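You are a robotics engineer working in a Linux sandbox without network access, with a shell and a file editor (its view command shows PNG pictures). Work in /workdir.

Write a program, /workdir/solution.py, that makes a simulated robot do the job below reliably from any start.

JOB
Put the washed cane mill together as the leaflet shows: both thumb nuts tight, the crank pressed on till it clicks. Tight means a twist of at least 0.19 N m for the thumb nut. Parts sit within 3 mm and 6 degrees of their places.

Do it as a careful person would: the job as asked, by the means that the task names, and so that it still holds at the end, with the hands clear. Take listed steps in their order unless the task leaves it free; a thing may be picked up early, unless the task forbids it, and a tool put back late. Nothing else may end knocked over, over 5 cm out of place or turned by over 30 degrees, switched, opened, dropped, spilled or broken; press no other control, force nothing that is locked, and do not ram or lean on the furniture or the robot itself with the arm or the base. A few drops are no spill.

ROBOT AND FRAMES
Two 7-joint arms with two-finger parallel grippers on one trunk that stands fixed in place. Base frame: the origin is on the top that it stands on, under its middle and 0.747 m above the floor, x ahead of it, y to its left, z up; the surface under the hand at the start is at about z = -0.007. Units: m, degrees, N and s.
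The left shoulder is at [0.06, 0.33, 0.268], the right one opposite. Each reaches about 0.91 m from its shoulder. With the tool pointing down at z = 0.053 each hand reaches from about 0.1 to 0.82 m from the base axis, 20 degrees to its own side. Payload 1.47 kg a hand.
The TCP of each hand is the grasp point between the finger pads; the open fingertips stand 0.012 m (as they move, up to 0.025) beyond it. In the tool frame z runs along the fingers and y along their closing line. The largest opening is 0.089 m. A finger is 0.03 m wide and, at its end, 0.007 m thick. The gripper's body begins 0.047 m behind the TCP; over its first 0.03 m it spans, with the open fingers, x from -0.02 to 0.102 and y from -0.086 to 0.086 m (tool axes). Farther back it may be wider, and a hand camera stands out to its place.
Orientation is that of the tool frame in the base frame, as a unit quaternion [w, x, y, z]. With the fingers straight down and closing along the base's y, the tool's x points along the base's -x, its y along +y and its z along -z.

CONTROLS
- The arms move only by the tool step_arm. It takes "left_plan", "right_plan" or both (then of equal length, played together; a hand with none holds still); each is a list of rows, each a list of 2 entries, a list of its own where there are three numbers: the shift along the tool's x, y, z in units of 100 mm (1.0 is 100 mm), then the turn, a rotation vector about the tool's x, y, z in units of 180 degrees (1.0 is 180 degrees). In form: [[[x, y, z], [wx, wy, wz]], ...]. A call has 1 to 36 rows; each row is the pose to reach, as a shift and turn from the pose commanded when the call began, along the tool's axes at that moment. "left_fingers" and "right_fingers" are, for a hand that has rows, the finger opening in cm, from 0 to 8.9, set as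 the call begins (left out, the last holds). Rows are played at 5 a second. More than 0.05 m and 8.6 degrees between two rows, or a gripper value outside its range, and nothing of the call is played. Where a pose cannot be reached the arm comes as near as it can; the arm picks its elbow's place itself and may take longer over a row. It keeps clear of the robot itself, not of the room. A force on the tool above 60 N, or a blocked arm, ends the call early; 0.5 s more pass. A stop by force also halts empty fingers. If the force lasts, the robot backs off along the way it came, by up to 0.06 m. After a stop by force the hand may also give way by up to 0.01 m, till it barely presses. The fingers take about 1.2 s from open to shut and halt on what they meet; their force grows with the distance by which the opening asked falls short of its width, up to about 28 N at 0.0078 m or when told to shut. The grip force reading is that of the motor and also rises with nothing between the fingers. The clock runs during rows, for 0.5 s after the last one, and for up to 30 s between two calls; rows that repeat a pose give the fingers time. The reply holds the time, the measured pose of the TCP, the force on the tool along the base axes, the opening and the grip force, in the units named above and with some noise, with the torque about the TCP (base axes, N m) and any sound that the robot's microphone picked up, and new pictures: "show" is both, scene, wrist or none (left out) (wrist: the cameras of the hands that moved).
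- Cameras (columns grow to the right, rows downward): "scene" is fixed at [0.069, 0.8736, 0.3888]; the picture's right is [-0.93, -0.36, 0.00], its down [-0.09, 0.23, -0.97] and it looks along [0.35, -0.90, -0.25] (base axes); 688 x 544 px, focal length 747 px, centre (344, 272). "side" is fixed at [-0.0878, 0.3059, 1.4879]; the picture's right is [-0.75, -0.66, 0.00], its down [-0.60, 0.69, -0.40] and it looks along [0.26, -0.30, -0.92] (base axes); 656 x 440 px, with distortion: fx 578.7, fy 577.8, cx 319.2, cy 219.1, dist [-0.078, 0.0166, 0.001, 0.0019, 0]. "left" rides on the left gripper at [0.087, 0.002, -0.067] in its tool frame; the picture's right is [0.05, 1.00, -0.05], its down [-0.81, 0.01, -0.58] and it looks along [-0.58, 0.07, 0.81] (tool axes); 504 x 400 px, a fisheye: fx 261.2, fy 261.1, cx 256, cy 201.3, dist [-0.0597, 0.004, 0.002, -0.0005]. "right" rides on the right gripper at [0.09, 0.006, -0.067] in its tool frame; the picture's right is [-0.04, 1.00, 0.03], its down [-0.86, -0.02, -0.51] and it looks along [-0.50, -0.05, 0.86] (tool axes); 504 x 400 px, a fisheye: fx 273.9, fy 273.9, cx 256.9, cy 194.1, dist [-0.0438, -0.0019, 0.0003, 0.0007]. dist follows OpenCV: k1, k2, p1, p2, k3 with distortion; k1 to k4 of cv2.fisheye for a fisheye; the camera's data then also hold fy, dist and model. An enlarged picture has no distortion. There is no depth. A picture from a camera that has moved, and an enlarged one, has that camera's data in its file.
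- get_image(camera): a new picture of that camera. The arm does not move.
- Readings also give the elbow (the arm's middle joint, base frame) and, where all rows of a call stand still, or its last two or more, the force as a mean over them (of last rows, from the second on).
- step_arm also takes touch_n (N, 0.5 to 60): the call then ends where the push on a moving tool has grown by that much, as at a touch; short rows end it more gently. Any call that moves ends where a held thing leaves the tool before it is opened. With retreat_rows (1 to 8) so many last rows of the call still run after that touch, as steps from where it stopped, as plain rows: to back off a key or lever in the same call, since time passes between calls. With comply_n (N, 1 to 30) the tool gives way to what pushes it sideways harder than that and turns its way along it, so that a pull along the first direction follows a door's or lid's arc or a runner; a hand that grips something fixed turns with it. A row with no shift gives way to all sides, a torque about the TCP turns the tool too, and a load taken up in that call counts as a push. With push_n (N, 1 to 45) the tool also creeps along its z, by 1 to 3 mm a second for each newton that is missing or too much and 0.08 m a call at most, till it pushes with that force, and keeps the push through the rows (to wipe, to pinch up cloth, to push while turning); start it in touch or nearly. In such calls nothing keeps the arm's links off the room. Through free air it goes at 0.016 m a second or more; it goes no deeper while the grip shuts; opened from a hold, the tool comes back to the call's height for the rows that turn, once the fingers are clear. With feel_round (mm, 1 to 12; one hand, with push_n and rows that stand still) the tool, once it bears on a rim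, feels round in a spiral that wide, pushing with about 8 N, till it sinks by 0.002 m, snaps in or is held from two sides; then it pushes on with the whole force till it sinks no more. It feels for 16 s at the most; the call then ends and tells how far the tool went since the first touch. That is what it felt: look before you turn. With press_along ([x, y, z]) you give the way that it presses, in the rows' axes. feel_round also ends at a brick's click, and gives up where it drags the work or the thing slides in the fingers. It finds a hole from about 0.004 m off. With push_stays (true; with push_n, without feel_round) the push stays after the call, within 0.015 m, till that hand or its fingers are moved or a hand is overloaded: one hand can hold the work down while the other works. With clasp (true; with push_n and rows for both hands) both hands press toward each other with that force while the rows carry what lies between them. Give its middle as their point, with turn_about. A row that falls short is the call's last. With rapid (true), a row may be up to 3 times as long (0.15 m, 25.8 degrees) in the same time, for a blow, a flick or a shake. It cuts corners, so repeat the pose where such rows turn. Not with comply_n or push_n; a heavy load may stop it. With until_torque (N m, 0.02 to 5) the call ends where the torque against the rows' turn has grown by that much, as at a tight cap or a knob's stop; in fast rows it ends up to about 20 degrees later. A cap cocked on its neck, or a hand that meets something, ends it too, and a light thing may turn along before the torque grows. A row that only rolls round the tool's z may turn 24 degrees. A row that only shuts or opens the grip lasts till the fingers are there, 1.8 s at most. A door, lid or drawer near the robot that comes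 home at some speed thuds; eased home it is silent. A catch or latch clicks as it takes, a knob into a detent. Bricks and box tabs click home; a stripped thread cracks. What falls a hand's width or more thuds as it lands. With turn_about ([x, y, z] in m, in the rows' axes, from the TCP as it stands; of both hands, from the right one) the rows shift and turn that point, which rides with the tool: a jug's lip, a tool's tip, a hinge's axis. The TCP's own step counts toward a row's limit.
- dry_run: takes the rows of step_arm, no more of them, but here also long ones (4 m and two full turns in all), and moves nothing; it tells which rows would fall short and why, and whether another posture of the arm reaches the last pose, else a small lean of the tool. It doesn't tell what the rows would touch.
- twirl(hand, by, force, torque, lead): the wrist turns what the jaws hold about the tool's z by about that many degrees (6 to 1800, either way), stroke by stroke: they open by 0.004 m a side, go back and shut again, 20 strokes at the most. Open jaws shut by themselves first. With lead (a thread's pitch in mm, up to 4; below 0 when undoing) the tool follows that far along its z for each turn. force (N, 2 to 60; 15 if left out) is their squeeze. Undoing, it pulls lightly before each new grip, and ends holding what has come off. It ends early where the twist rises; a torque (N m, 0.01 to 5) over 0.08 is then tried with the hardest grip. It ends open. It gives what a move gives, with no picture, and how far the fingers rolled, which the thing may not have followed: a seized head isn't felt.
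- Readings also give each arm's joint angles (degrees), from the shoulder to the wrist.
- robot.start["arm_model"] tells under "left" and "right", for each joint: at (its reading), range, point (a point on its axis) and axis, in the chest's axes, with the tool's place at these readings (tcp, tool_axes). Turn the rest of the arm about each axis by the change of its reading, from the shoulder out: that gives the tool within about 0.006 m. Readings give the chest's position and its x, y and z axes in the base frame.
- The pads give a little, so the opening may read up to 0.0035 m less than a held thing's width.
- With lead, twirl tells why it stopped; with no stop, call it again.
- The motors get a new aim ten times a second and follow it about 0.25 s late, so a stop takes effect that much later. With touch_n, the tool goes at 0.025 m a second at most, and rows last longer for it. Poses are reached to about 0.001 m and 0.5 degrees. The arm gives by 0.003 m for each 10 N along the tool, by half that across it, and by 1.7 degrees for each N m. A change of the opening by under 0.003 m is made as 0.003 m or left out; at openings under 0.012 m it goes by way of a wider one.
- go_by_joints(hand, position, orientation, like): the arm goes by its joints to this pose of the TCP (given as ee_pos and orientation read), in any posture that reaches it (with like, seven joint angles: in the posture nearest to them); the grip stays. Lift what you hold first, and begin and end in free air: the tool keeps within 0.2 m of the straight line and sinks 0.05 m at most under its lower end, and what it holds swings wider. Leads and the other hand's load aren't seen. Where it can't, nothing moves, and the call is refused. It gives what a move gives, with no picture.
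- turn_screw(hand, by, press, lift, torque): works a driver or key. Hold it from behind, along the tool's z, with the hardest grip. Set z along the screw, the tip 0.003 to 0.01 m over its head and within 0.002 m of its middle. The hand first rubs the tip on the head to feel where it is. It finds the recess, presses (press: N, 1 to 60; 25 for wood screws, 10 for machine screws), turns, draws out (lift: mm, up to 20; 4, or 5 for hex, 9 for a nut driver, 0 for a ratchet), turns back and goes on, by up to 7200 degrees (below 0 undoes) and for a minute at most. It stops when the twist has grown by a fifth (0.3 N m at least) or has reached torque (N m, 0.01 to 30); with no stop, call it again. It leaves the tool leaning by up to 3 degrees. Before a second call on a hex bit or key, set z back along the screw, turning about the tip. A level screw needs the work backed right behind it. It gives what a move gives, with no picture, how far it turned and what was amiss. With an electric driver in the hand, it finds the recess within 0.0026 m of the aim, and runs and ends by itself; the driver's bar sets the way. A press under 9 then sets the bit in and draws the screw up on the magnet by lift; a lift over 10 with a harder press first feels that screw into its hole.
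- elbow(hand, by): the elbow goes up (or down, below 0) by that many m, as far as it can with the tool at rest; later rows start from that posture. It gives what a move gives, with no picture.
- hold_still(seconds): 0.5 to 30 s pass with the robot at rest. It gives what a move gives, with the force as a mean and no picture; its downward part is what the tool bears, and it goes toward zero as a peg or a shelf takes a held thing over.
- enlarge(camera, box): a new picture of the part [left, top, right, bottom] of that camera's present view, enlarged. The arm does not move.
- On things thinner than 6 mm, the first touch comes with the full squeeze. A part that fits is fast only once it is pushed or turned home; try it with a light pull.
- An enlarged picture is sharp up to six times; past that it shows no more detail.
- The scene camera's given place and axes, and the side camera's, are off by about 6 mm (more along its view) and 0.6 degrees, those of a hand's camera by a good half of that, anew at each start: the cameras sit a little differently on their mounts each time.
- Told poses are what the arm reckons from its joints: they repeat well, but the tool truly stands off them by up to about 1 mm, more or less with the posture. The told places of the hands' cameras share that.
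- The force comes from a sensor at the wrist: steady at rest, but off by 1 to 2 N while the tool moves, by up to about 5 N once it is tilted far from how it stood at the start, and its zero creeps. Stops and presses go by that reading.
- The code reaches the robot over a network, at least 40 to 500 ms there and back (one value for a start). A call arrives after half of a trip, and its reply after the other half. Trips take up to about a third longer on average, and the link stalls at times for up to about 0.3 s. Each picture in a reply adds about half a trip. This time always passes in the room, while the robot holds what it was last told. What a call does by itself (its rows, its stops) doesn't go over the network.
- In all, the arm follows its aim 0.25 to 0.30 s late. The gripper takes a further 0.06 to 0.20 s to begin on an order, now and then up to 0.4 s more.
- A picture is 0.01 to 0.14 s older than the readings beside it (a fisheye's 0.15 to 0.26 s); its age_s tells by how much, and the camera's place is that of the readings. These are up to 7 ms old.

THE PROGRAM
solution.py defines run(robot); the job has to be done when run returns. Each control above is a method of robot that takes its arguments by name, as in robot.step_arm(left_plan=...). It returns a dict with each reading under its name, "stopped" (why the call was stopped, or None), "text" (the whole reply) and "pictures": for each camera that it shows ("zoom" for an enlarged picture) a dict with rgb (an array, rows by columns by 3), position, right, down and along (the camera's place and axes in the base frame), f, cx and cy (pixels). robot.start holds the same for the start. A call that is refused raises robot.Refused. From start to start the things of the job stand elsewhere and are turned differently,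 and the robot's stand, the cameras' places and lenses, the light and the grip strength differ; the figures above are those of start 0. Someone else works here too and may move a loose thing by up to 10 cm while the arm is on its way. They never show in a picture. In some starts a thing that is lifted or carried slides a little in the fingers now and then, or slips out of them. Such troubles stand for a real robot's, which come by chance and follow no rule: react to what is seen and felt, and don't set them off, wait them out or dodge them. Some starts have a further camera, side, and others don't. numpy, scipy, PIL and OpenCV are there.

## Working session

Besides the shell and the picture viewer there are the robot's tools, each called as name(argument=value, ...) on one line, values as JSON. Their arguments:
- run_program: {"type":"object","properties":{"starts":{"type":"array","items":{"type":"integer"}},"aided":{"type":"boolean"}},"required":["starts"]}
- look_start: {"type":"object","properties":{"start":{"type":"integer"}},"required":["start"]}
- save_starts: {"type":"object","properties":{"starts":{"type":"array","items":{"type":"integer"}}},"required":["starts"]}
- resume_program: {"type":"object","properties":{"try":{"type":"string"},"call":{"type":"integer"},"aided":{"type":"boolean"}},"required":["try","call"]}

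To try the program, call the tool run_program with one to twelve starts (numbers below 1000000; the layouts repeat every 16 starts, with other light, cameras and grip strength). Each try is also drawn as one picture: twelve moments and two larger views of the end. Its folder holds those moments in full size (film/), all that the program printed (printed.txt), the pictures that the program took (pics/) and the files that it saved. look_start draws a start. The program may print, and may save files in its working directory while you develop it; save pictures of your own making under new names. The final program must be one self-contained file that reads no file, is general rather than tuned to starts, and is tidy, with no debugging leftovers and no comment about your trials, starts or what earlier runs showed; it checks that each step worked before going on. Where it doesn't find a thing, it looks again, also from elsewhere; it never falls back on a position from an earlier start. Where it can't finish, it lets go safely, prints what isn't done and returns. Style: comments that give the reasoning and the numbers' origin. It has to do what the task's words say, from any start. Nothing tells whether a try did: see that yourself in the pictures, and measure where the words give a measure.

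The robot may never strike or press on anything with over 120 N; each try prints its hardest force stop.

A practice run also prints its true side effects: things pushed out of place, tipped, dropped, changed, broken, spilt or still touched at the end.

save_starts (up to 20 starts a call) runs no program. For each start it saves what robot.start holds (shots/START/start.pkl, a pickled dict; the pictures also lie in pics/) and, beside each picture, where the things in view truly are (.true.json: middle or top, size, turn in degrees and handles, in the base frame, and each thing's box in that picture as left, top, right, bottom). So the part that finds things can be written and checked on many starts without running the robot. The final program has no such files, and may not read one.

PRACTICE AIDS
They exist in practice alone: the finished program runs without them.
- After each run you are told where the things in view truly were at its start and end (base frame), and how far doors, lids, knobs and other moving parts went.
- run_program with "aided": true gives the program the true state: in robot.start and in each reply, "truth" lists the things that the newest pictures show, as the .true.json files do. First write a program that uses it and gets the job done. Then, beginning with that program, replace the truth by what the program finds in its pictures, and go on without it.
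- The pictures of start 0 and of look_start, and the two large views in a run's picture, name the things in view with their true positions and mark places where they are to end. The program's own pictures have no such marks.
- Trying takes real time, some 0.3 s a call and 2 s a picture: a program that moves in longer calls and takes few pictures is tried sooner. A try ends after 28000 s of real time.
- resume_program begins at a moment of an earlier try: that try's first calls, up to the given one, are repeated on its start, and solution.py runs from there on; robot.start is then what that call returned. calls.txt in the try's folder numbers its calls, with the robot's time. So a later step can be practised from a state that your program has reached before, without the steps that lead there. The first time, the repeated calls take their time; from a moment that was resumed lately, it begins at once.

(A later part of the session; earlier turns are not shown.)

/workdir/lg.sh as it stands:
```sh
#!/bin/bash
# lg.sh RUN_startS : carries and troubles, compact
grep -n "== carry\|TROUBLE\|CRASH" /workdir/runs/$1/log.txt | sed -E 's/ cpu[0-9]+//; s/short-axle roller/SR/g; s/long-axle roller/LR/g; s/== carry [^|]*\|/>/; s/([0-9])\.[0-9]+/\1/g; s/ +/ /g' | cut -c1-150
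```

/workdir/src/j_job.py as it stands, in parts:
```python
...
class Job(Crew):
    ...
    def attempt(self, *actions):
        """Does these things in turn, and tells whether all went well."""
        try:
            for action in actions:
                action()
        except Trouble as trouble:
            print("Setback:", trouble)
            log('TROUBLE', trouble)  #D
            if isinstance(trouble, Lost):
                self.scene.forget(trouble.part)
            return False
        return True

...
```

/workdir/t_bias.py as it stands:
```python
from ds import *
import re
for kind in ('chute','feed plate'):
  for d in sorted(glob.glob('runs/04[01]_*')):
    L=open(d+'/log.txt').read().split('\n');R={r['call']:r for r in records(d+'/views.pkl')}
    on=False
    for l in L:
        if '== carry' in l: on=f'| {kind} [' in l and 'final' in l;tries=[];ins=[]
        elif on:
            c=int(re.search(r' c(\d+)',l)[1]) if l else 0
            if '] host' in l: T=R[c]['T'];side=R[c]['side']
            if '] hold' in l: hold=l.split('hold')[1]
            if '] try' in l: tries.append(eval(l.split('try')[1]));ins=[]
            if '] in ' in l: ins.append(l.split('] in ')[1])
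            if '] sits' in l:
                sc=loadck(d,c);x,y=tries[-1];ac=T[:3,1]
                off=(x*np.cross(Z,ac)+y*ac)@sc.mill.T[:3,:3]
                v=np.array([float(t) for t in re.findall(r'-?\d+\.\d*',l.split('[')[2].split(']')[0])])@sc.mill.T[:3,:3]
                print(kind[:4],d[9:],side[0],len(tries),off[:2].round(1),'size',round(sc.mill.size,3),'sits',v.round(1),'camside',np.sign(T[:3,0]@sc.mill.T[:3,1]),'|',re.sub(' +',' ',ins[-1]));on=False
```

run_program(starts=[210,212,221,224,226,230,232,233,234,235,238,239], aided=false)

```text
start 210: the program ran to its end; ended at 1808 s after 899 calls; force stops 0; side effects: none; picture: runs/045_start210/film.png
truly, at the start (base frame, m): short-axle roller middle [0.458, 0.131, 0.054], turned 17.0 degrees; long-axle roller middle [0.145, 0.492, 0.066], turned 164.0 degrees; short-axle roller middle [0.409, 0.64, 0.025], turned -177.0 degrees; flanged bush middle [0.53, 0.291, 0.007], turned 176.0 degrees; flanged bush middle [0.571, 0.348, 0.007], turned 29.0 degrees; flanged bush middle [0.321, 0.394, 0.013], turned -143.0 degrees; flanged bush middle [0.452, 0.28, 0.007], turned 107.0 degrees; flanged bush middle [0.493, 0.345, 0.007], turned 115.0 degrees; flanged bush middle [0.195, 0.17, 0.007], turned -81.0 degrees; mill top plate middle [0.273, -0.123, 0.018], turned -85.0 degrees; feed plate middle [0.377, -0.21, 0.038], turned -76.0 degrees; juice chute middle [0.184, -0.107, 0.006], turned 123.0 degrees; tasting cup middle [0.459, -0.39, 0.013], turned 72.0 degrees; juice strainer middle [0.347, -0.366, 0.006], turned -2.0 degrees; thumb nut middle [0.384, 0.044, 0.006], turned 165.0 degrees; thumb nut middle [0.431, 0.205, 0.005], turned 84.0 degrees
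truly, at the end (base frame, m): short-axle roller middle [0.341, 0.215, 0.094], turned 19.0 degrees; long-axle roller middle [0.338, 0.16, 0.106], turned 91.0 degrees; short-axle roller middle [0.335, 0.107, 0.094], turned -161.0 degrees; flanged bush middle [0.341, 0.215, 0.043], turned -128.0 degrees; flanged bush middle [0.338, 0.161, 0.043], turned 27.0 degrees; flanged bush middle [0.34, 0.215, 0.139], turned -162.0 degrees; flanged bush middle [0.338, 0.161, 0.139], turned 103.0 degrees; flanged bush middle [0.335, 0.106, 0.043], turned 51.0 degrees; flanged bush middle [0.334, 0.106, 0.139], turned -73.0 degrees; mill top plate middle [0.337, 0.161, 0.135], turned -93.0 degrees; feed plate middle [0.295, 0.191, 0.067], turned 87.0 degrees; juice chute middle [0.267, 0.108, 0.041], turned -93.0 degrees; tasting cup middle [0.231, 0.11, 0.016], turned -38.0 degrees; juice strainer middle [0.231, 0.11, 0.031], turned 146.0 degrees; thumb nut middle [0.331, 0.054, 0.148], turned -19.0 degrees; thumb nut middle [0.343, 0.268, 0.148], turned -34.0 degrees

start 212: the program ran to its end; ended at 1746 s after 778 calls; force stops 0; side effects: none; picture: runs/045_start212/film.png
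truly, at the start (base frame, m): short-axle roller middle [0.301, 0.263, 0.049], turned -180.0 degrees; long-axle roller middle [0.181, 0.257, 0.061], turned 127.0 degrees; short-axle roller middle [0.532, 0.645, 0.049], turned -122.0 degrees; flanged bush middle [0.627, 0.253, 0.001], turned 54.0 degrees; flanged bush middle [0.546, 0.292, 0.001], turned 71.0 degrees; flanged bush middle [0.48, 0.201, 0.001], turned 176.0 degrees; flanged bush middle [0.247, 0.52, 0.001], turned -90.0 degrees; flanged bush middle [0.3, 0.653, 0.001], turned -4.0 degrees; flanged bush middle [0.343, 0.452, 0.007], turned -30.0 degrees; mill top plate middle [0.208, -0.101, 0.013], turned -89.0 degrees; feed plate middle [0.376, -0.193, 0.033], turned -99.0 degrees; juice chute middle [0.44, 0.068, 0.001], turned -168.0 degrees; tasting cup middle [0.292, -0.109, 0.013], turned 96.0 degrees; juice strainer middle [0.228, -0.354, 0.001], turned 160.0 degrees; thumb nut middle [0.469, 0.127, -0.001], turned 80.0 degrees; thumb nut middle [0.373, -0.373, -0.001], turned 176.0 degrees
truly, at the end (base frame, m): short-axle roller middle [0.344, 0.125, 0.089], turned 118.0 degrees; long-axle roller middle [0.358, 0.177, 0.102], turned 148.0 degrees; short-axle roller middle [0.373, 0.23, 0.089], turned 169.0 degrees; flanged bush middle [0.358, 0.177, 0.038], turned 40.0 degrees; flanged bush middle [0.373, 0.23, 0.038], turned 146.0 degrees; flanged bush middle [0.344, 0.125, 0.038], turned 117.0 degrees; flanged bush middle [0.344, 0.125, 0.134], turned -165.0 degrees; flanged bush middle [0.372, 0.231, 0.134], turned -81.0 degrees; flanged bush middle [0.358, 0.177, 0.134], turned -76.0 degrees; mill top plate middle [0.358, 0.178, 0.13], turned -105.0 degrees; feed plate middle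 [0.322, 0.215, 0.062], turned 75.0 degrees; juice chute middle [0.278, 0.139, 0.036], turned -105.0 degrees; tasting cup middle [0.243, 0.149, 0.011], turned -129.0 degrees; juice strainer middle [0.243, 0.149, 0.026], turned 11.0 degrees; thumb nut middle [0.386, 0.282, 0.144], turned -43.0 degrees; thumb nut middle [0.331, 0.073, 0.144], turned 91.0 degrees

start 221: the program ran to its end; ended at 2508 s after 1719 calls; force stops 0; side effects: cm bush0 on the floor; picture: runs/045_start221/film.png
truly, at the start (base frame, m): short-axle roller middle [0.624, 0.317, 0.053], turned 160.0 degrees; long-axle roller middle [0.164, 0.494, 0.064], turned 104.0 degrees; short-axle roller middle [0.361, 0.594, 0.053], turned 118.0 degrees; flanged bush middle [0.097, 0.164, 0.007], turned 55.0 degrees; flanged bush middle [0.269, 0.267, 0.009], turned 136.0 degrees; flanged bush middle [0.469, 0.157, 0.007], turned 52.0 degrees; flanged bush middle [0.329, 0.336, 0.012], turned -93.0 degrees; flanged bush middle [0.57, 0.513, 0.007], turned -10.0 degrees; flanged bush middle [0.242, 0.199, 0.007], turned 130.0 degrees; mill top plate middle [0.259, -0.222, 0.018], turned -115.0 degrees; feed plate middle [0.433, -0.26, 0.037], turned -105.0 degrees; juice chute middle [0.169, -0.181, 0.006], turned -171.0 degrees; tasting cup middle [0.444, -0.419, 0.012], turned -90.0 degrees; juice strainer middle [0.323, -0.364, 0.009], turned -165.0 degrees; thumb nut middle [0.229, -0.004, 0.005], turned -33.0 degrees; thumb nut middle [0.352, -0.074, 0.007], turned 20.0 degrees
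truly, at the end (base frame, m): short-axle roller middle [0.373, 0.143, 0.092], turned 133.0 degrees; long-axle roller middle [0.367, 0.091, 0.103], turned 21.0 degrees; short-axle roller middle [0.361, 0.039, 0.092], turned 30.0 degrees; flanged bush middle [-0.296, 0.107, -0.731], turned 133.0 degrees; flanged bush middle [0.373, 0.144, 0.135], turned 104.0 degrees; flanged bush middle [0.373, 0.143, 0.042], turned 27.0 degrees; flanged bush middle [0.361, 0.039, 0.042], turned -161.0 degrees; flanged bush middle [0.367, 0.091, 0.042], turned -58.0 degrees; flanged bush middle [0.367, 0.092, 0.135], turned 110.0 degrees; mill top plate middle [0.367, 0.091, 0.131], turned 84.0 degrees; feed plate middle [0.327, 0.122, 0.065], turned 83.0 degrees; juice chute middle [0.295, 0.044, 0.04], turned -97.0 degrees; tasting cup middle [0.261, 0.048, 0.016], turned 113.0 degrees; juice strainer middle [0.262, 0.049, 0.03], turned 56.0 degrees; thumb nut middle [0.229, -0.004, 0.005], turned -33.0 degrees; thumb nut middle [0.352, -0.074, 0.007], turned 20.0 degrees
Stopped: no bush is to be seen

start 224: the program ran to its end; ended at 1912 s after 802 calls; force stops 0; side effects: none; picture: runs/045_start224/film.png
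truly, at the start (base frame, m): short-axle roller middle [0.48, -0.138, 0.051], turned -14.0 degrees; long-axle roller middle [0.346, 0.36, 0.063], turned -150.0 degrees; short-axle roller middle [0.139, -0.002, 0.051], turned -66.0 degrees; flanged bush middle [0.22, -0.025, 0.003], turned -8.0 degrees; flanged bush middle [0.244, -0.084, 0.003], turned -116.0 degrees; flanged bush middle [0.543, -0.065, 0.003], turned 47.0 degrees; flanged bush middle [0.424, -0.05, 0.003], turned -96.0 degrees; flanged bush middle [0.48, 0.319, 0.003], turned 169.0 degrees; flanged bush middle [0.585, 0.104, 0.003], turned 61.0 degrees; mill top plate middle [0.201, -0.431, 0.014], turned -91.0 degrees; feed plate middle [0.333, -0.521, 0.035], turned -94.0 degrees; juice chute middle [0.407, -0.662, 0.002], turned -176.0 degrees; tasting cup middle [0.444, -0.415, 0.008], turned -5.0 degrees; juice strainer middle [0.276, -0.66, 0.002], turned -48.0 degrees; thumb nut middle [0.351, -0.389, 0.006], turned -127.0 degrees; thumb nut middle [0.429, -0.552, 0.001], turned -20.0 degrees
truly, at the end (base frame, m): short-axle roller middle [0.34, -0.083, 0.092], turned -3.0 degrees; long-axle roller middle [0.331, -0.139, 0.104], turned 152.0 degrees; short-axle roller middle [0.322, -0.193, 0.092], turned -157.0 degrees; flanged bush middle [0.339, -0.083, 0.137], turned -29.0 degrees; flanged bush middle [0.339, -0.083, 0.04], turned -124.0 degrees; flanged bush middle [0.331, -0.139, 0.04], turned 38.0 degrees; flanged bush middle [0.321, -0.193, 0.137], turned -119.0 degrees; flanged bush middle [0.331, -0.139, 0.137], turned 115.0 degrees; flanged bush middle [0.322, -0.193, 0.04], turned 23.0 degrees; mill top plate middle [0.33, -0.139, 0.133], turned 80.0 degrees; feed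 plate middle [0.29, -0.104, 0.064], turned 81.0 degrees; juice chute middle [0.253, -0.185, 0.038], turned -99.0 degrees; tasting cup middle [0.217, -0.178, 0.012], turned -4.0 degrees; juice strainer middle [0.217, -0.179, 0.027], turned 108.0 degrees; thumb nut middle [0.348, -0.03, 0.147], turned -2.0 degrees; thumb nut middle [0.313, -0.246, 0.147], turned 175.0 degrees

start 226: the simulator could not run this start; take another

start 230: the program ran to its end; ended at 1990 s after 916 calls; force stops 0; side effects: none; picture: runs/045_start230/film.png
truly, at the start (base frame, m): short-axle roller middle [0.301, 0.418, 0.06], turned 80.0 degrees; long-axle roller middle [0.293, 0.258, 0.072], turned -170.0 degrees; short-axle roller middle [0.076, 0.104, 0.055], turned 95.0 degrees; flanged bush middle [0.221, 0.252, 0.014], turned 26.0 degrees; flanged bush middle [0.15, 0.105, 0.008], turned -55.0 degrees; flanged bush middle [0.536, 0.346, 0.008], turned -35.0 degrees; flanged bush middle [0.301, 0.534, 0.008], turned 88.0 degrees; flanged bush middle [0.224, 0.108, 0.008], turned 114.0 degrees; flanged bush middle [0.52, 0.152, 0.008], turned 64.0 degrees; mill top plate middle [0.235, -0.268, 0.019], turned -91.0 degrees; feed plate middle [0.384, -0.291, 0.039], turned -87.0 degrees; juice chute middle [0.42, -0.495, 0.007], turned 74.0 degrees; tasting cup middle [0.376, -0.005, 0.014], turned 112.0 degrees; juice strainer middle [0.302, -0.51, 0.007], turned 176.0 degrees; thumb nut middle [0.426, -0.104, 0.006], turned -57.0 degrees; thumb nut middle [0.15, -0.15, 0.006], turned 125.0 degrees
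truly, at the end (base frame, m): short-axle roller middle [0.3, -0.008, 0.094], turned -129.0 degrees; long-axle roller middle [0.303, 0.044, 0.106], turned 163.0 degrees; short-axle roller middle [0.304, 0.099, 0.094], turned 154.0 degrees; flanged bush middle [0.3, -0.008, 0.138], turned 26.0 degrees; flanged bush middle [0.302, 0.044, 0.138], turned 14.0 degrees; flanged bush middle [0.303, 0.045, 0.044], turned -52.0 degrees; flanged bush middle [0.3, -0.008, 0.044], turned -34.0 degrees; flanged bush middle [0.304, 0.1, 0.138], turned 42.0 degrees; flanged bush middle [0.305, 0.1, 0.044], turned 121.0 degrees; mill top plate middle [0.302, 0.045, 0.134], turned -92.0 degrees; feed plate middle [0.26, 0.074, 0.067], turned 88.0 degrees; juice chute middle [0.234, -0.008, 0.042], turned -92.0 degrees; tasting cup middle [0.199, -0.007, 0.017], turned 13.0 degrees; juice strainer middle [0.199, -0.006, 0.032], turned -7.0 degrees; thumb nut middle [0.307, 0.151, 0.147], turned -53.0 degrees; thumb nut middle [0.298, -0.06, 0.147], turned 53.0 degrees

start 232: the program ran to its end; ended at 1802 s after 801 calls; force stops 0; side effects: none; picture: runs/045_start232/film.png
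truly, at the start (base frame, m): short-axle roller middle [0.483, 0.014, 0.055], turned 46.0 degrees; long-axle roller middle [0.16, -0.072, 0.068], turned -90.0 degrees; short-axle roller middle [0.493, 0.315, 0.055], turned 85.0 degrees; flanged bush middle [0.279, 0.421, 0.007], turned -149.0 degrees; flanged bush middle [0.26, 0.115, 0.013], turned -95.0 degrees; flanged bush middle [0.527, -0.108, 0.007], turned -129.0 degrees; flanged bush middle [0.094, 0.115, 0.007], turned -69.0 degrees; flanged bush middle [0.235, -0.005, 0.007], turned -173.0 degrees; flanged bush middle [0.27, 0.338, 0.013], turned -136.0 degrees; mill top plate middle [0.282, -0.389, 0.019], turned -102.0 degrees; feed plate middle [0.414, -0.408, 0.039], turned -75.0 degrees; juice chute middle [0.499, -0.213, 0.007], turned 130.0 degrees; tasting cup middle [0.169, -0.352, 0.013], turned 49.0 degrees; juice strainer middle [0.365, -0.442, 0.012], turned -7.0 degrees; thumb nut middle [0.462, -0.105, 0.005], turned -41.0 degrees; thumb nut middle [0.419, -0.563, 0.005], turned 93.0 degrees
truly, at the end (base frame, m): short-axle roller middle [0.343, -0.119, 0.096], turned 45.0 degrees; long-axle roller middle [0.341, -0.063, 0.109], turned -131.0 degrees; short-axle roller middle [0.339, -0.008, 0.096], turned 45.0 degrees; flanged bush middle [0.339, -0.007, 0.142], turned 150.0 degrees; flanged bush middle [0.343, -0.119, 0.044], turned -122.0 degrees; flanged bush middle [0.341, -0.063, 0.044], turned -127.0 degrees; flanged bush middle [0.341, -0.063, 0.142], turned -72.0 degrees; flanged bush middle [0.339, -0.008, 0.044], turned -156.0 degrees; flanged bush middle [0.343, -0.119, 0.142], turned -163.0 degrees; mill top plate middle [0.34, -0.062, 0.138], turned 92.0 degrees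; feed plate middle [0.294, -0.037, 0.069], turned 92.0 degrees; juice chute middle [0.274, -0.124, 0.042], turned -88.0 degrees; tasting cup middle [0.238, -0.125, 0.017], turned -159.0 degrees; juice strainer middle [0.238, -0.124, 0.032], turned 130.0 degrees; thumb nut middle [0.336, 0.046, 0.152], turned -3.0 degrees; thumb nut middle [0.344, -0.172, 0.152], turned -174.0 degrees

start 233: the program ran to its end; ended at 2002 s after 948 calls; force stops 0; side effects: none; picture: runs/045_start233/film.png
truly, at the start (base frame, m): short-axle roller middle [0.28, 0.464, 0.032], turned 81.0 degrees; long-axle roller middle [0.514, 0.17, 0.068], turned 180.0 degrees; short-axle roller middle [0.295, 0.278, 0.056], turned -93.0 degrees; flanged bush middle [0.203, 0.192, 0.009], turned 8.0 degrees; flanged bush middle [0.115, 0.448, 0.009], turned -73.0 degrees; flanged bush middle [0.218, 0.129, 0.009], turned -96.0 degrees; flanged bush middle [0.231, 0.538, 0.009], turned 170.0 degrees; flanged bush middle [0.366, 0.614, 0.009], turned 173.0 degrees; flanged bush middle [0.194, 0.259, 0.009], turned -7.0 degrees; mill top plate middle [0.251, -0.187, 0.02], turned -93.0 degrees; feed plate middle [0.39, -0.238, 0.04], turned -77.0 degrees; juice chute middle [0.451, -0.252, 0.011], turned -45.0 degrees; tasting cup middle [0.342, -0.426, 0.015], turned 84.0 degrees; juice strainer middle [0.341, -0.138, 0.014], turned 45.0 degrees; thumb nut middle [0.467, -0.392, 0.007], turned -70.0 degrees; thumb nut middle [0.423, 0.001, 0.007], turned -143.0 degrees
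truly, at the end (base frame, m): short-axle roller middle [0.33, 0.063, 0.096], turned 74.0 degrees; long-axle roller middle [0.332, 0.117, 0.108], turned 168.0 degrees; short-axle roller middle [0.333, 0.171, 0.096], turned -106.0 degrees; flanged bush middle [0.33, 0.063, 0.045], turned 128.0 degrees; flanged bush middle [0.333, 0.171, 0.14], turned -152.0 degrees; flanged bush middle [0.331, 0.117, 0.045], turned -67.0 degrees; flanged bush middle [0.333, 0.171, 0.045], turned 66.0 degrees; flanged bush middle [0.33, 0.063, 0.14], turned -54.0 degrees; flanged bush middle [0.332, 0.117, 0.14], turned -49.0 degrees; mill top plate middle [0.331, 0.117, 0.136], turned -91.0 degrees; feed plate middle [0.288, 0.144, 0.069], turned 89.0 degrees; juice chute middle [0.263, 0.061, 0.043], turned -91.0 degrees; tasting cup middle [0.228, 0.063, 0.019], turned -110.0 degrees; juice strainer middle [0.228, 0.064, 0.033], turned 165.0 degrees; thumb nut middle [0.328, 0.01, 0.15], turned -84.0 degrees; thumb nut middle [0.334, 0.223, 0.15], turned 117.0 degrees

start 234: the program ran to its end; ended at 1945 s after 871 calls; force stops 0; side effects: none; picture: runs/045_start234/film.png
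truly, at the start (base frame, m): short-axle roller middle [0.465, 0.324, 0.047], turned -111.0 degrees; long-axle roller middle [0.223, 0.259, 0.065], turned 136.0 degrees; short-axle roller middle [0.101, 0.148, 0.047], turned 81.0 degrees; flanged bush middle [0.381, 0.251, 0.0], turned -45.0 degrees; flanged bush middle [0.129, 0.001, 0.0], turned -26.0 degrees; flanged bush middle [0.129, 0.07, 0.0], turned 102.0 degrees; flanged bush middle [0.405, 0.172, 0.0], turned -117.0 degrees; flanged bush middle [0.492, 0.127, 0.0], turned -33.0 degrees; flanged bush middle [0.184, 0.332, 0.006], turned 98.0 degrees; mill top plate middle [0.335, -0.289, 0.011], turned -75.0 degrees; feed plate middle [0.478, -0.309, 0.031], turned -82.0 degrees; juice chute middle [0.43, -0.481, 0.0], turned -134.0 degrees; tasting cup middle [0.521, -0.202, 0.009], turned -66.0 degrees; juice strainer middle [0.184, -0.12, 0.0], turned 38.0 degrees; thumb nut middle [0.423, -0.049, -0.002], turned 134.0 degrees; thumb nut middle [0.438, 0.066, -0.002], turned 123.0 degrees
truly, at the end (base frame, m): short-axle roller middle [0.303, 0.073, 0.087], turned -122.0 degrees; long-axle roller middle [0.316, 0.022, 0.099], turned 114.0 degrees; short-axle roller middle [0.33, -0.031, 0.087], turned 109.0 degrees; flanged bush middle [0.33, -0.031, 0.036], turned -104.0 degrees; flanged bush middle [0.303, 0.073, 0.131], turned 31.0 degrees; flanged bush middle [0.316, 0.021, 0.131], turned 131.0 degrees; flanged bush middle [0.302, 0.073, 0.036], turned -102.0 degrees; flanged bush middle [0.316, 0.022, 0.036], turned -31.0 degrees; flanged bush middle [0.329, -0.031, 0.131], turned 89.0 degrees; mill top plate middle [0.316, 0.021, 0.128], turned 105.0 degrees; feed plate middle [0.267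, 0.036, 0.06], turned 105.0 degrees; juice chute middle [0.266, -0.052, 0.034], turned -75.0 degrees; tasting cup middle [0.232, -0.061, 0.01], turned 38.0 degrees; juice strainer middle [0.232, -0.061, 0.024], turned -22.0 degrees; thumb nut middle [0.343, -0.082, 0.141], turned 59.0 degrees; thumb nut middle [0.289, 0.124, 0.141], turned 30.0 degrees

start 235: the program ran to its end; ended at 2025 s after 1032 calls; force stops 0; side effects: none; picture: runs/045_start235/film.png
truly, at the start (base frame, m): short-axle roller middle [0.529, -0.226, 0.058], turned 112.0 degrees; long-axle roller middle [0.366, 0.244, 0.071], turned -142.0 degrees; short-axle roller middle [0.511, 0.128, 0.028], turned -92.0 degrees; flanged bush middle [0.099, 0.076, 0.01], turned -19.0 degrees; flanged bush middle [0.119, -0.238, 0.01], turned 124.0 degrees; flanged bush middle [0.447, -0.088, 0.01], turned -24.0 degrees; flanged bush middle [0.461, 0.031, 0.01], turned -155.0 degrees; flanged bush middle [0.1, 0.003, 0.01], turned 113.0 degrees; flanged bush middle [0.224, -0.042, 0.015], turned -26.0 degrees; mill top plate middle [0.227, -0.506, 0.021], turned -95.0 degrees; feed plate middle [0.357, -0.592, 0.042], turned -94.0 degrees; juice chute middle [0.397, -0.764, 0.009], turned 22.0 degrees; tasting cup middle [0.063, -0.516, 0.015], turned 145.0 degrees; juice strainer middle [0.289, -0.573, 0.015], turned -9.0 degrees; thumb nut middle [0.37, -0.189, 0.009], turned 159.0 degrees; thumb nut middle [0.438, -0.331, 0.008], turned 165.0 degrees
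truly, at the end (base frame, m): short-axle roller middle [0.315, -0.161, 0.1], turned 142.0 degrees; long-axle roller middle [0.312, -0.218, 0.112], turned 169.0 degrees; short-axle roller middle [0.308, -0.273, 0.1], turned 145.0 degrees; flanged bush middle [0.312, -0.218, 0.146], turned -43.0 degrees; flanged bush middle [0.307, -0.273, 0.146], turned 104.0 degrees; flanged bush middle [0.307, -0.273, 0.047], turned -54.0 degrees; flanged bush middle [0.312, -0.218, 0.047], turned -160.0 degrees; flanged bush middle [0.315, -0.161, 0.146], turned -161.0 degrees; flanged bush middle [0.315, -0.161, 0.047], turned -30.0 degrees; mill top plate middle [0.311, -0.218, 0.142], turned 86.0 degrees; feed plate middle [0.268, -0.186, 0.072], turned 86.0 degrees; juice chute middle [0.238, -0.272, 0.045], turned -94.0 degrees; tasting cup middle [0.202, -0.269, 0.019], turned -56.0 degrees; juice strainer middle [0.201, -0.269, 0.035], turned 120.0 degrees; thumb nut middle [0.304, -0.328, 0.156], turned 148.0 degrees; thumb nut middle [0.319, -0.107, 0.156], turned 71.0 degrees

start 238: the program ran to its end; ended at 1923 s after 876 calls; force stops 0; side effects: none; picture: runs/045_start238/film.png
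truly, at the start (base frame, m): short-axle roller middle [0.562, -0.005, 0.058], turned -143.0 degrees; long-axle roller middle [0.429, 0.414, 0.07], turned -45.0 degrees; short-axle roller middle [0.462, 0.205, 0.058], turned -88.0 degrees; flanged bush middle [0.141, 0.149, 0.009], turned -129.0 degrees; flanged bush middle [0.275, -0.053, 0.009], turned -139.0 degrees; flanged bush middle [0.213, 0.054, 0.009], turned -6.0 degrees; flanged bush middle [0.154, 0.309, 0.013], turned -80.0 degrees; flanged bush middle [0.42, -0.281, 0.015], turned -178.0 degrees; flanged bush middle [0.188, 0.171, 0.009], turned -8.0 degrees; mill top plate middle [0.316, -0.353, 0.021], turned -84.0 degrees; feed plate middle [0.476, -0.395, 0.042], turned -83.0 degrees; juice chute middle [0.421, -0.341, 0.015], turned -46.0 degrees; tasting cup middle [0.131, -0.189, 0.015], turned -70.0 degrees; juice strainer middle [0.417, -0.566, 0.009], turned -11.0 degrees; thumb nut middle [0.23, 0.244, 0.013], turned 76.0 degrees; thumb nut middle [0.453, -0.128, 0.008], turned 42.0 degrees
truly, at the end (base frame, m): short-axle roller middle [0.339, 0.003, 0.099], turned -125.0 degrees; long-axle roller middle [0.346, -0.051, 0.111], turned -104.0 degrees; short-axle roller middle [0.353, -0.107, 0.099], turned -126.0 degrees; flanged bush middle [0.339, 0.003, 0.144], turned -142.0 degrees; flanged bush middle [0.353, -0.106, 0.046], turned -28.0 degrees; flanged bush middle [0.339, 0.003, 0.046], turned -13.0 degrees; flanged bush middle [0.353, -0.106, 0.144], turned -53.0 degrees; flanged bush middle [0.346, -0.051, 0.046], turned -109.0 degrees; flanged bush middle [0.346, -0.052, 0.144], turned -31.0 degrees; mill top plate middle [0.346, -0.051, 0.14], turned -83.0 degrees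; feed plate middle [0.298, -0.03, 0.071], turned 97.0 degrees; juice chute middle [0.286, -0.118, 0.044], turned -83.0 degrees; tasting cup middle [0.25, -0.122, 0.019], turned 160.0 degrees; juice strainer middle [0.25, -0.122, 0.034], turned -33.0 degrees; thumb nut middle [0.36, -0.159, 0.154], turned -176.0 degrees; thumb nut middle [0.333, 0.057, 0.154], turned 177.0 degrees

start 239: the program ran to its end; ended at 2459 s after 1175 calls; force stops 0; side effects: none; picture: runs/045_start239/film.png
truly, at the start (base frame, m): short-axle roller middle [0.306, 0.056, 0.057], turned -76.0 degrees; long-axle roller middle [0.091, -0.085, 0.063], turned -136.0 degrees; short-axle roller middle [0.389, -0.145, 0.051], turned -74.0 degrees; flanged bush middle [0.347, 0.279, 0.003], turned -114.0 degrees; flanged bush middle [0.192, -0.152, 0.003], turned 37.0 degrees; flanged bush middle [0.232, -0.093, 0.003], turned -76.0 degrees; flanged bush middle [0.086, 0.066, 0.003], turned 59.0 degrees; flanged bush middle [0.086, 0.0, 0.003], turned -5.0 degrees; flanged bush middle [0.507, -0.166, 0.003], turned 175.0 degrees; mill top plate middle [0.25, -0.494, 0.015], turned -103.0 degrees; feed plate middle [0.387, -0.555, 0.035], turned -83.0 degrees; juice chute middle [0.38, -0.636, 0.013], turned 12.0 degrees; tasting cup middle [0.411, -0.245, 0.009], turned -127.0 degrees; juice strainer middle [0.469, -0.351, 0.002], turned -154.0 degrees; thumb nut middle [0.313, -0.489, 0.007], turned 82.0 degrees; thumb nut middle [0.223, -0.713, 0.001], turned -71.0 degrees
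truly, at the end (base frame, m): short-axle roller middle [0.325, -0.262, 0.092], turned -137.0 degrees; long-axle roller middle [0.326, -0.207, 0.104], turned 96.0 degrees; short-axle roller middle [0.326, -0.151, 0.092], turned -85.0 degrees; flanged bush middle [0.326, -0.151, 0.04], turned -130.0 degrees; flanged bush middle [0.325, -0.207, 0.138], turned 44.0 degrees; flanged bush middle [0.325, -0.207, 0.04], turned -133.0 degrees; flanged bush middle [0.324, -0.262, 0.04], turned -31.0 degrees; flanged bush middle [0.326, -0.151, 0.138], turned 16.0 degrees; flanged bush middle [0.324, -0.262, 0.138], turned 14.0 degrees; mill top plate middle [0.325, -0.207, 0.134], turned 89.0 degrees; feed plate middle [0.28, -0.179, 0.064], turned 89.0 degrees; juice chute middle [0.255, -0.264, 0.038], turned -91.0 degrees; tasting cup middle [0.219, -0.263, 0.013], turned -50.0 degrees; juice strainer middle [0.218, -0.263, 0.028], turned -127.0 degrees; thumb nut middle [0.323, -0.316, 0.147], turned 110.0 degrees; thumb nut middle [0.326, -0.097, 0.147], turned 0.0 degrees
```

```bash
cd /workdir && for d in runs/045_*; do echo "$d: $(cat $d/printed.txt 2>/dev/null | cut -c1-70 | sed 's/Setback: //' | tr '\n' ';')"; grep -h TROUBLE $d/log.txt 2>/dev/null| sed -E 's/ cpu[0-9]+//; s/TROUBLE //' | cut -c1-80 | tr '\n' ';'; echo; done; ./lg.sh 045_start221 | tail -22
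```

```text
runs/045_start210: 
[654s c401] the cup isn't where it was seen;
runs/045_start212: 

runs/045_start221: Stopped: no bush is to be seen;
[702s c434] the cup isn't where it was seen;[1119s c656] the bush slipped out of the fingers;[1276s c739] the bush slipped out of the fingers;[1609s c1017] the bush slipped out of the fingers;[1700s c1070] the arm finds no way there;[1747s c1095] the bush isn't where it was seen;[1882s c1171] the bush isn't where it was seen;
runs/045_start224: 
[710s c371] the cup isn't where it was seen;
runs/045_start230: 
[478s c279] the short-axle roller isn't where it was seen;[938s c514] the chute can't be put there as it is held;
runs/045_start232: 
[796s c439] the chute lies otherwise than it seemed;
runs/045_start233: 
[212s c144] the bush slipped out of the fingers;[1256s c689] the bush slipped out of the fingers;
runs/045_start234: 
[654s c370] the cup looks different from near by;
runs/045_start235: 
[269s c181] the bush isn't where it was seen;[662s c396] the feed plate looks different from near by;[1587s c875] the thumb nut lies otherwise than it seemed;
runs/045_start238: 
[646s c378] the cup isn't where it was seen;[806s c456] the chute lies otherwise than it seemed;
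runs/045_start239: 
[229s c149] the bush slipped out of the fingers;[416s c253] the bush isn't where it was seen;[574s c344] the long-axle roller slipped out of the fingers;[692s c406] the long-axle roller can't be put there as it is held;[1093s c613] the strainer lies otherwise than it seemed;[1799s c974] the bush slipped out of the fingers;
163:[616s c391] > feed plate [ 433 -260 36] right cost 5 w 47 lean 0 0 final
185:[687s c427] > cup [ 443 -419 13] right cost 4 w 49 lean 0 0 final
189:[702s c434] TROUBLE the cup isn't where it was seen
192:[714s c447] > cup [ 397 -450 12] right cost 4 w 49 lean 0 0 final
212:[766s c474] > strainer [ 323 -364 10] right cost 5 w 52 lean 9 0 final
232:[819s c501] > chute [ 168 -180 7] right cost 5 w 26 lean 17 0 final
257:[889s c541] > top plate [ 258 -222 18] left cost 5 w 39 lean 0 0 final
277:[950s c571] > bush [242 198 7] right cost 6 w 26 lean 0 0 final
308:[1092s c646] > bush [ 97 163 6] left cost 12 w 26 lean 30 30 final
314:[1119s c656] TROUBLE the bush slipped out of the fingers
317:[1195s c702] > bush [268 267 8] left cost 15 w 26 lean 39 30 [ 0 -0 -0. ]
330:[1250s c725] > bush [ 140 -100 7] left cost 6 w 26 lean 0 0 final
339:[1276s c739] TROUBLE the bush slipped out of the fingers
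349:[1582s c1007] > bush [ 115 -135 8] right cost 21 w 26 lean 20 159 [0 0 0]
355:[1609s c1017] TROUBLE the bush slipped out of the fingers
362:[1668s c1059] > bush [ 65 -226 9] right cost 30 w 26 lean 57 30 [ 0 -0 0]
378:[1700s c1070] TROUBLE the arm finds no way there
385:[1747s c1095] TROUBLE the bush isn't where it was seen
391:[1808s c1137] > bush [138 -8 10] left cost 20 w 26 lean 14 144 [0 0 0]
405:[1882s c1171] TROUBLE the bush isn't where it was seen
408:[1911s c1204] > bush [501 186 9] left cost 15 w 26 lean 9 60 [ 0 -0 -0. ]
420:[1967s c1227] > bush [ 142 -103 7 ] left cost 6 w 26 lean 0 0 final
```

```bash
cd /workdir && sed -n 330,408p runs/045_start221/log.txt | grep -v "\] home" | sed -E 's/ cpu[0-9]+//; s/ +/ /g' | cut -c1-230; grep -n "thud" runs/045_start221/replies.txt | cut -c1-60
```

```text
[1250s c725] == carry bush in the top plate (left) | bush [ 140.05 -100.37 7.11] left cost 6.7 w 26.5 lean 0.09 0.03 final
[1251s c726] via 2 7.89
[1257s c731] locate bush 0.94 147 [0.27 1.06 0.13] tilt 0.17 z 0.12
[1267s c733] locate bush 0.91 163 [ 0.48 -0.17 0.21] tilt 0.13 z 0.34
[1271s c736] closed 26.0 for 25.95 [1.1 0.5 0.1]
[1276s c738] hold 0.91 124 [-0.1 -0.52 0.41] [ 0.1 -0.29 0. ]
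[1276s c739] TROUBLE the bush slipped out of the fingers
[1394s c845] leaflet 197
[1394s c845] [138 546] [197.22 229.22]
[1394s c845] found bush 0.77 [ 115.81 -135.58 8.44] tilt 74.38
[1452s c917] leaflet 196
[1452s c917] [140 546] [196.96 229.3 ]
[1527s c994] leaflet 197
[1527s c994] [138 546] [196.9 229.19]
[1570s c1000] via 2 -11.79
[1582s c1007] locate bush 0.89 524 [0.46 0.45 0.62] tilt 69.69 z -0.55
[1582s c1007] == carry bush in the top plate (left) | bush [ 115.67 -135.98 8.78] right cost 21.56 w 26.5 lean 20.32 159.7 [0.13 0.01 0.01]
[1595s c1011] locate bush 0.92 152 [-0.03 0.3 0.61] tilt 69.9 z 0.04
[1604s c1013] locate bush 0.79 199 [0.15 0.19 0.25] tilt 69.63 z 0.3
[1609s c1016] closed 25.6 for 25.95 [0. 0.1 0.1]
[1609s c1017] TROUBLE the bush slipped out of the fingers
[1626s c1027] via 2 6.8
[1632s c1034] found bush 0.85 [ 65.66 -227.16 9.48] tilt 70.24
[1632s c1034] via 2 8.0
[1659s c1053] via 1 4.87
[1668s c1059] locate bush 0.91 497 [ 0.38 1. -0.07] tilt 69.9 z -0.32
[1668s c1059] == carry bush in the top plate (left) | bush [ 65.85 -226.33 9.03] right cost 30.58 w 26.5 lean 57.64 30.0 [ 0.13 -0.1 0.01]
[1682s c1063] locate bush 0.83 137 [-0.21 0.85 0.01] tilt 69.59 z -0.31
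[1691s c1065] locate bush 0.89 96 [ 0.26 -0.36 0.21] tilt 69.66 z -0.09
[1695s c1068] closed 25.6 for 25.95 [0.2 0.4 0. ]
[1700s c1070] hold 0.96 126 [-0.02 -0.17 -0.3 ] [-0.04 0.17 0.29]
[1700s c1070] via 2 8.0
[1700s c1070] REFUSED go_by_joints was refused: it found no way there; nothing moved right [ 0.23 -0.08 0.38] [ 55. -33.38 -0. 122.4 0. 90.98 0. ]
[1700s c1070] via 2 8.0
[1700s c1070] REFUSED go_by_joints was refused: it found no way there; nothing moved right [ 0.23 -0.08 0.38] [ 55. -33.38 -0. 122.4 0. 90.98 0. ]
[1700s c1070] via 3 8.0
[1700s c1070] REFUSED go_by_joints was refused: it found no way there; nothing moved right [ 0.23 -0.08 0.38] [ 55. -33.38 -0. 122.4 0. 90.98 0. ]
[1700s c1070] via 1 6.33
[1700s c1070] REFUSED go_by_joints was refused: it found no way there; nothing moved right [ 0.14 -0.1 0.26] [ 98.42 -50.67 -0. 155.04 -29.83 81.61 104.15]
[1700s c1070] TROUBLE the arm finds no way there
[1704s c1073] hold 0.96 137 [ 0.03 -0.01 -0.03] [-0. -0. 0.01]
[1716s c1078] hold 0.92 137 [ 0.03 0.05 -0.01] [ 0. 0.01 -0.03]
[1720s c1080] down [-0.35 0.29 0.08] [0.4 0.1 0.4]
[1731s c1085] via 2 8.0
[1747s c1095] locate bush 0.18 512 [-0.23 -0.68 -0.15] tilt 87.85 z -0.06
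[1747s c1095] TROUBLE the bush isn't where it was seen
[1747s c1095] via 2 8.0
[1768s c1111] found bush 0.79 [138.77 -9.19 10.26] tilt 89.66
[1768s c1111] via 2 8.0
[1789s c1127] via 2 1.96
[1808s c1137] locate bush 0.79 513 [-0.23 0.07 -0.07] tilt 89.95 z -0.72
[1808s c1137] == carry bush in the top plate (left) | bush [138.96 -8.96 10.05] left cost 20.78 w 26.5 lean 14.96 144.7 [0.52 0.19 0.01]
[1817s c1138] via 2 8.0
[1823s c1143] locate bush 0.84 162 [-0.49 -0.38 0.17] tilt 90.07 z -0.56
[1832s c1145] locate bush 0.81 198 [0.37 0.29 0.7 ] tilt 89.9 z 0.16
[1837s c1148] closed 25.2 for 25.95 [ 2.1 1.3 -0.8]
[1842s c1150] hold 0.76 152 [ 0.35 -0.53 0.26] [ 0.03 -0.3 -0.44]
[1846s c1153] hold 0.75 154 [-0.14 -0.03 0.21] [ 0. -0.02 -0.02]
[1857s c1158] hold 0.74 154 [ 0.19 -0.01 -0.18] [-0.01 0.07 0.1 ]
[1862s c1160] down [ 0.26 -0.42 -0.43] [ 2.2 1.2 -0.7]
[1882s c1171] locate bush 0.0 522 [1.4 0.62 0.14] tilt 68.23 z 0.03
[1882s c1171] TROUBLE the bush isn't where it was seen
[1890s c1183] found bush 0.81 [501. 186.54 8.41] tilt 69.84
[1911s c1204] locate bush 0.89 524 [0.53 0.33 0.86] tilt 69.68 z -0.08
[1911s c1204] == carry bush in the top plate (left) | bush [501.35 186.89 9.26] left cost 15.74 w 26.5 lean 9.68 60.0 [ 0.14 -0.1 -0. ]
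408:657 left go_by_joints {} -> t: 1124.6 | left_ee_pos: [0.
```

View /workdir/runs/045_start221/film.png

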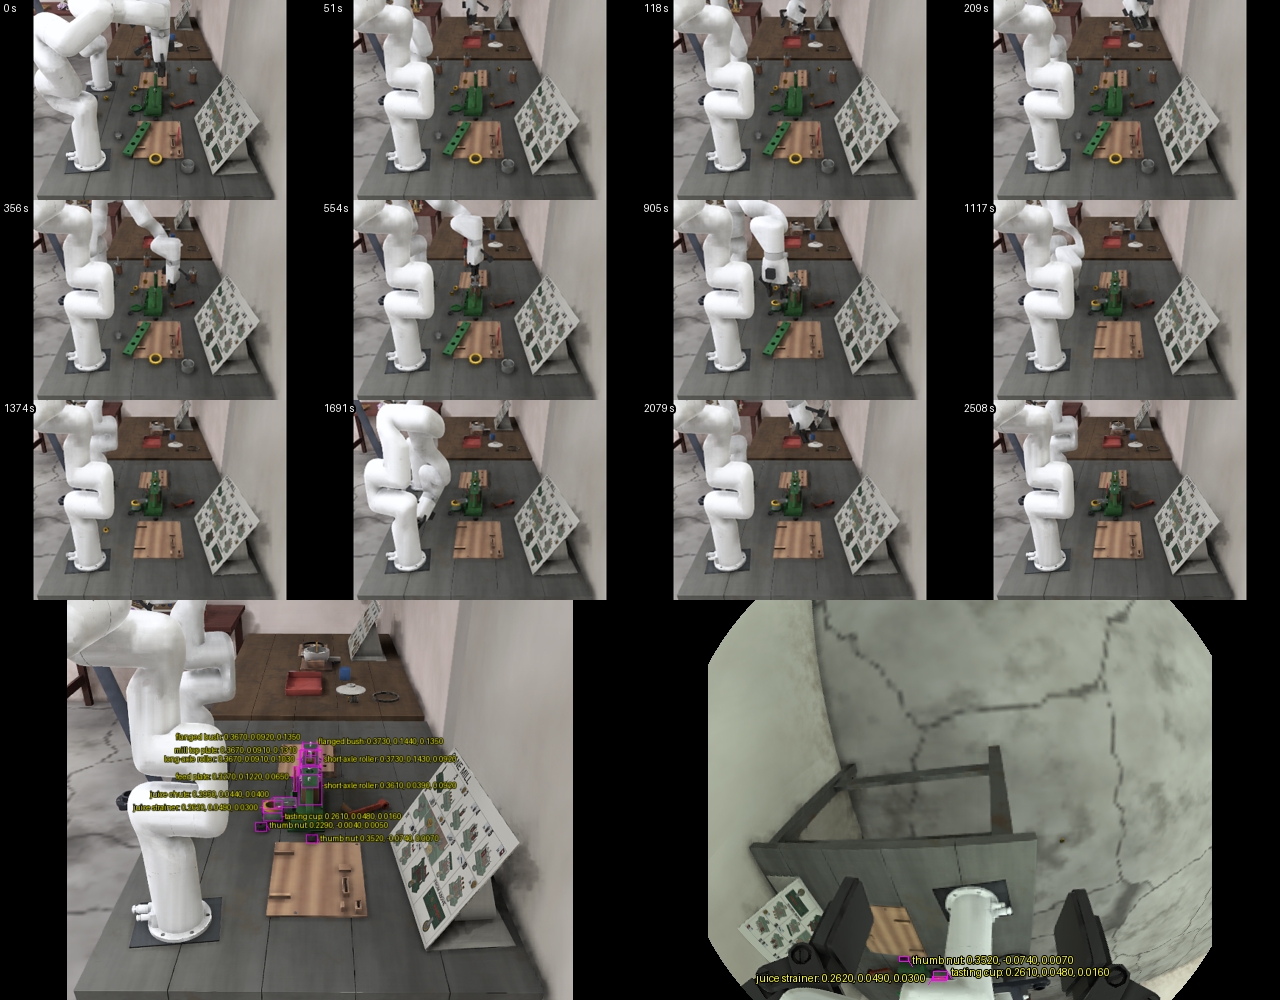

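```bash
cd /workdir && export OPENBLAS_NUM_THREADS=1 && sed -n 308,316p runs/045_start221/log.txt | sed -E 's/ cpu[0-9]+//; s/ +/ /g' | cut -c1-200; grep -E "^65[5-7] " runs/045_start221/replies.txt | sed -E 's/right_[a-z_ ]+: [^|]*\|//g; s/chest[^|]*\|?//g; s/left_(joint angles|elbow|torque|orientation): [^|]*\|//g; s/ +/ /g' | cut -c1-420; sed -i 's/04\[01\]_/045_/' t_bias.py; mv runs/045_start226 /tmp/ 2>/dev/null; python3 t_bias.py | cut -c1-90; grep -h "found thumb\|locate thumb" runs/045_start210/log.txt | cut -c1-120
```

```text
[1092s c646] == carry bush in the top plate (left) | bush [ 97.56 163.76 6.82] left cost 12.0 w 26.5 lean 30.0 30.0 final
[1104s c650] locate bush 0.94 161 [0.41 0.05 0.38] tilt 0.18 z 0.09
[1114s c651] home [ 0.47 -0.32 0.5 ] [ 0.13 -0.21 0.01]
[1114s c652] locate bush 0.9 177 [ 0.14 -0.65 -0.35] tilt 0.09 z -0.25
[1116s c653] home [ 0.03 -0.07 -0.25] [ 0.13 -0.21 0.01]
[1119s c655] closed 25.6 for 25.95 [1.3 0.1 0.2]
[1119s c656] TROUBLE the bush slipped out of the fingers
[1146s c677] via 2 8.0
[1195s c702] locate bush 0.84 527 [-0.19 -0.23 -0.18] tilt 69.6 z -0.87
655 left step_arm {'left_fingers': 0.0} -> t: 1118.8 | left_ee_pos: [0.0995, 0.1604, 0.0395] | left_ft_force: [1.3, 0.1, 0.2] | left_mean force: [1.32, 0.03, 0.17] | left_gripper_width: 0.0256 | left_gripper_force: 27.8 | left joints allow a turn about the tool's z of: [180.0, -170.0] | 
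657 left go_by_joints {} -> t: 1124.6 | left_ee_pos: [0.0653, 0.1203, 0.3559] | left_ft_force: [1.1, 0.6, -0.4] | left_gripper_width: 0.0 | left_gripper_force: 22.9 | heard: thud, thud
chut start210 r 1 [0. 0.] size 1.008 sits [ 0.7  0.4 -0.6] camside -1.0 | -4.45 [ 0.78 -2.
chut start212 r 1 [0. 0.] size 1.016 sits [ 0.3 -0.2 -0.3] camside -1.0 | -5.06 [ 0.13 -2.
chut start221 r 1 [0. 0.] size 0.979 sits [-0.1  0.6 -0. ] camside -1.0 | -2.01 [-0.6 0.17
chut start224 r 2 [ 0. -1.] size 1.032 sits [-0.4  0.3  0.3] camside -1.0 | -1.56 [-0.26 0
chut start230 r 1 [0. 0.] size 0.996 sits [ 0.9  0.6 -0. ] camside -1.0 | -3.6 [-0.12 -0.1
chut start232 r 1 [0. 0.] size 1.032 sits [ 1.1 -0.1  0.7] camside -1.0 | -4.23 [-0.53 0. 
chut start233 r 1 [0. 0.] size 1.004 sits [ 0.6 -0.2  1.2] camside -1.0 | -3.02 [ 0.01 0.2
chut start234 l 1 [0. 0.] size 1.005 sits [ 1.   0.8 -0.4] camside -1.0 | -2.56 [-0.48 -0.
chut start235 l 13 [-0.9 -1.5] size 1.046 sits [-0.2 -1.9  0.1] camside 1.0 | -4.81 [-0.85
chut start238 r 2 [ 0. -1.] size 1.028 sits [ 0.1 -0.3  0.3] camside -1.0 | -4.63 [-0.58 0
chut start239 l 5 [-0. -2.] size 1.03 sits [-1.2 -1.9  1.2] camside 1.0 | -3.76 [-0.55 -2.
feed start210 l 1 [0. 0.] size 1.008 sits [-0.3 -0.5  0.7] camside -1.0 | -4.4 [-0.01 -0.3
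feed start212 r 1 [0. 0.] size 1.016 sits [-0.2 -0.6  0.5] camside -1.0 | -4.72 [ 3.26 0.1
feed start221 r 1 [0. 0.] size 0.979 sits [ 0.5 -0.2  1. ] camside -1.0 | -3.83 [ 0. 0. -0
feed start224 r 1 [0. 0.] size 1.032 sits [ 0.7 -0.6  1. ] camside -1.0 | -3.85 [ 0.5 -0.0
feed start230 r 1 [0. 0.] size 0.996 sits [0.4 0.2 1.1] camside -1.0 | -4.23 [ 1.05 -1.04 
feed start232 r 1 [0. 0.] size 1.032 sits [-0.5 -0.1  1.4] camside -1.0 | -3.39 [-1.62 0.2
feed start233 r 1 [0. 0.] size 1.004 sits [ 0.5 -0.2  1.3] camside -1.0 | -3.99 [ 0.4 -0.3
feed start234 r 1 [0. 0.] size 1.005 sits [-0.2 -0.5  0.8] camside -1.0 | -3.83 [-0.1 -0.0
feed start235 r 1 [0. 0.] size 1.046 sits [ 0.8 -0.6  1. ] camside -1.0 | -4.02 [-0.03 -0.
feed start238 r 1 [0. 0.] size 1.028 sits [-0.3 -1.   1.4] camside -1.0 | -3.7 [-0.75 0.31
feed start239 r 1 [0. 0.] size 1.03 sits [ 0.3 -0.5  1.1] camside -1.0 | -4.02 [-0.7 0.01 
[152s c132 cpu47] found thumb nut 0.64 [385.16  44.74   6.68] tilt 0.0
[152s c132 cpu47] found thumb nut 0.57 [430.93 204.33   5.4 ] tilt 0.0
[1089s c665 cpu83] locate thumb nut 0.72 106 [-0.44 -0.51 -0.26] tilt 0.2 z -2.58
[1098s c667 cpu83] locate thumb nut 0.72 112 [-0.67 -0.11  0.73] tilt 0.06 z -1.83
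[1293s c705 cpu84] locate thumb nut 0.65 231 [-0.59 -0.42 -0.3 ] tilt 7.5 z 0.05
[1298s c709 cpu85] locate thumb nut 0.77 106 [-0.61  0.32 -0.4 ] tilt 7.11 z -0.3
[1308s c711 cpu85] locate thumb nut 0.64 118 [ 0.42 -0.04  0.05] tilt 7.99 z -0.36
[1346s c731 cpu85] locate thumb nut 0.73 106 [-0.5 -0.1 -0.3] tilt 0.16 z -0.29
[1355s c733 cpu85] locate thumb nut 0.73 112 [-0.15  0.01 -0.98] tilt 0.33 z -1.3
```

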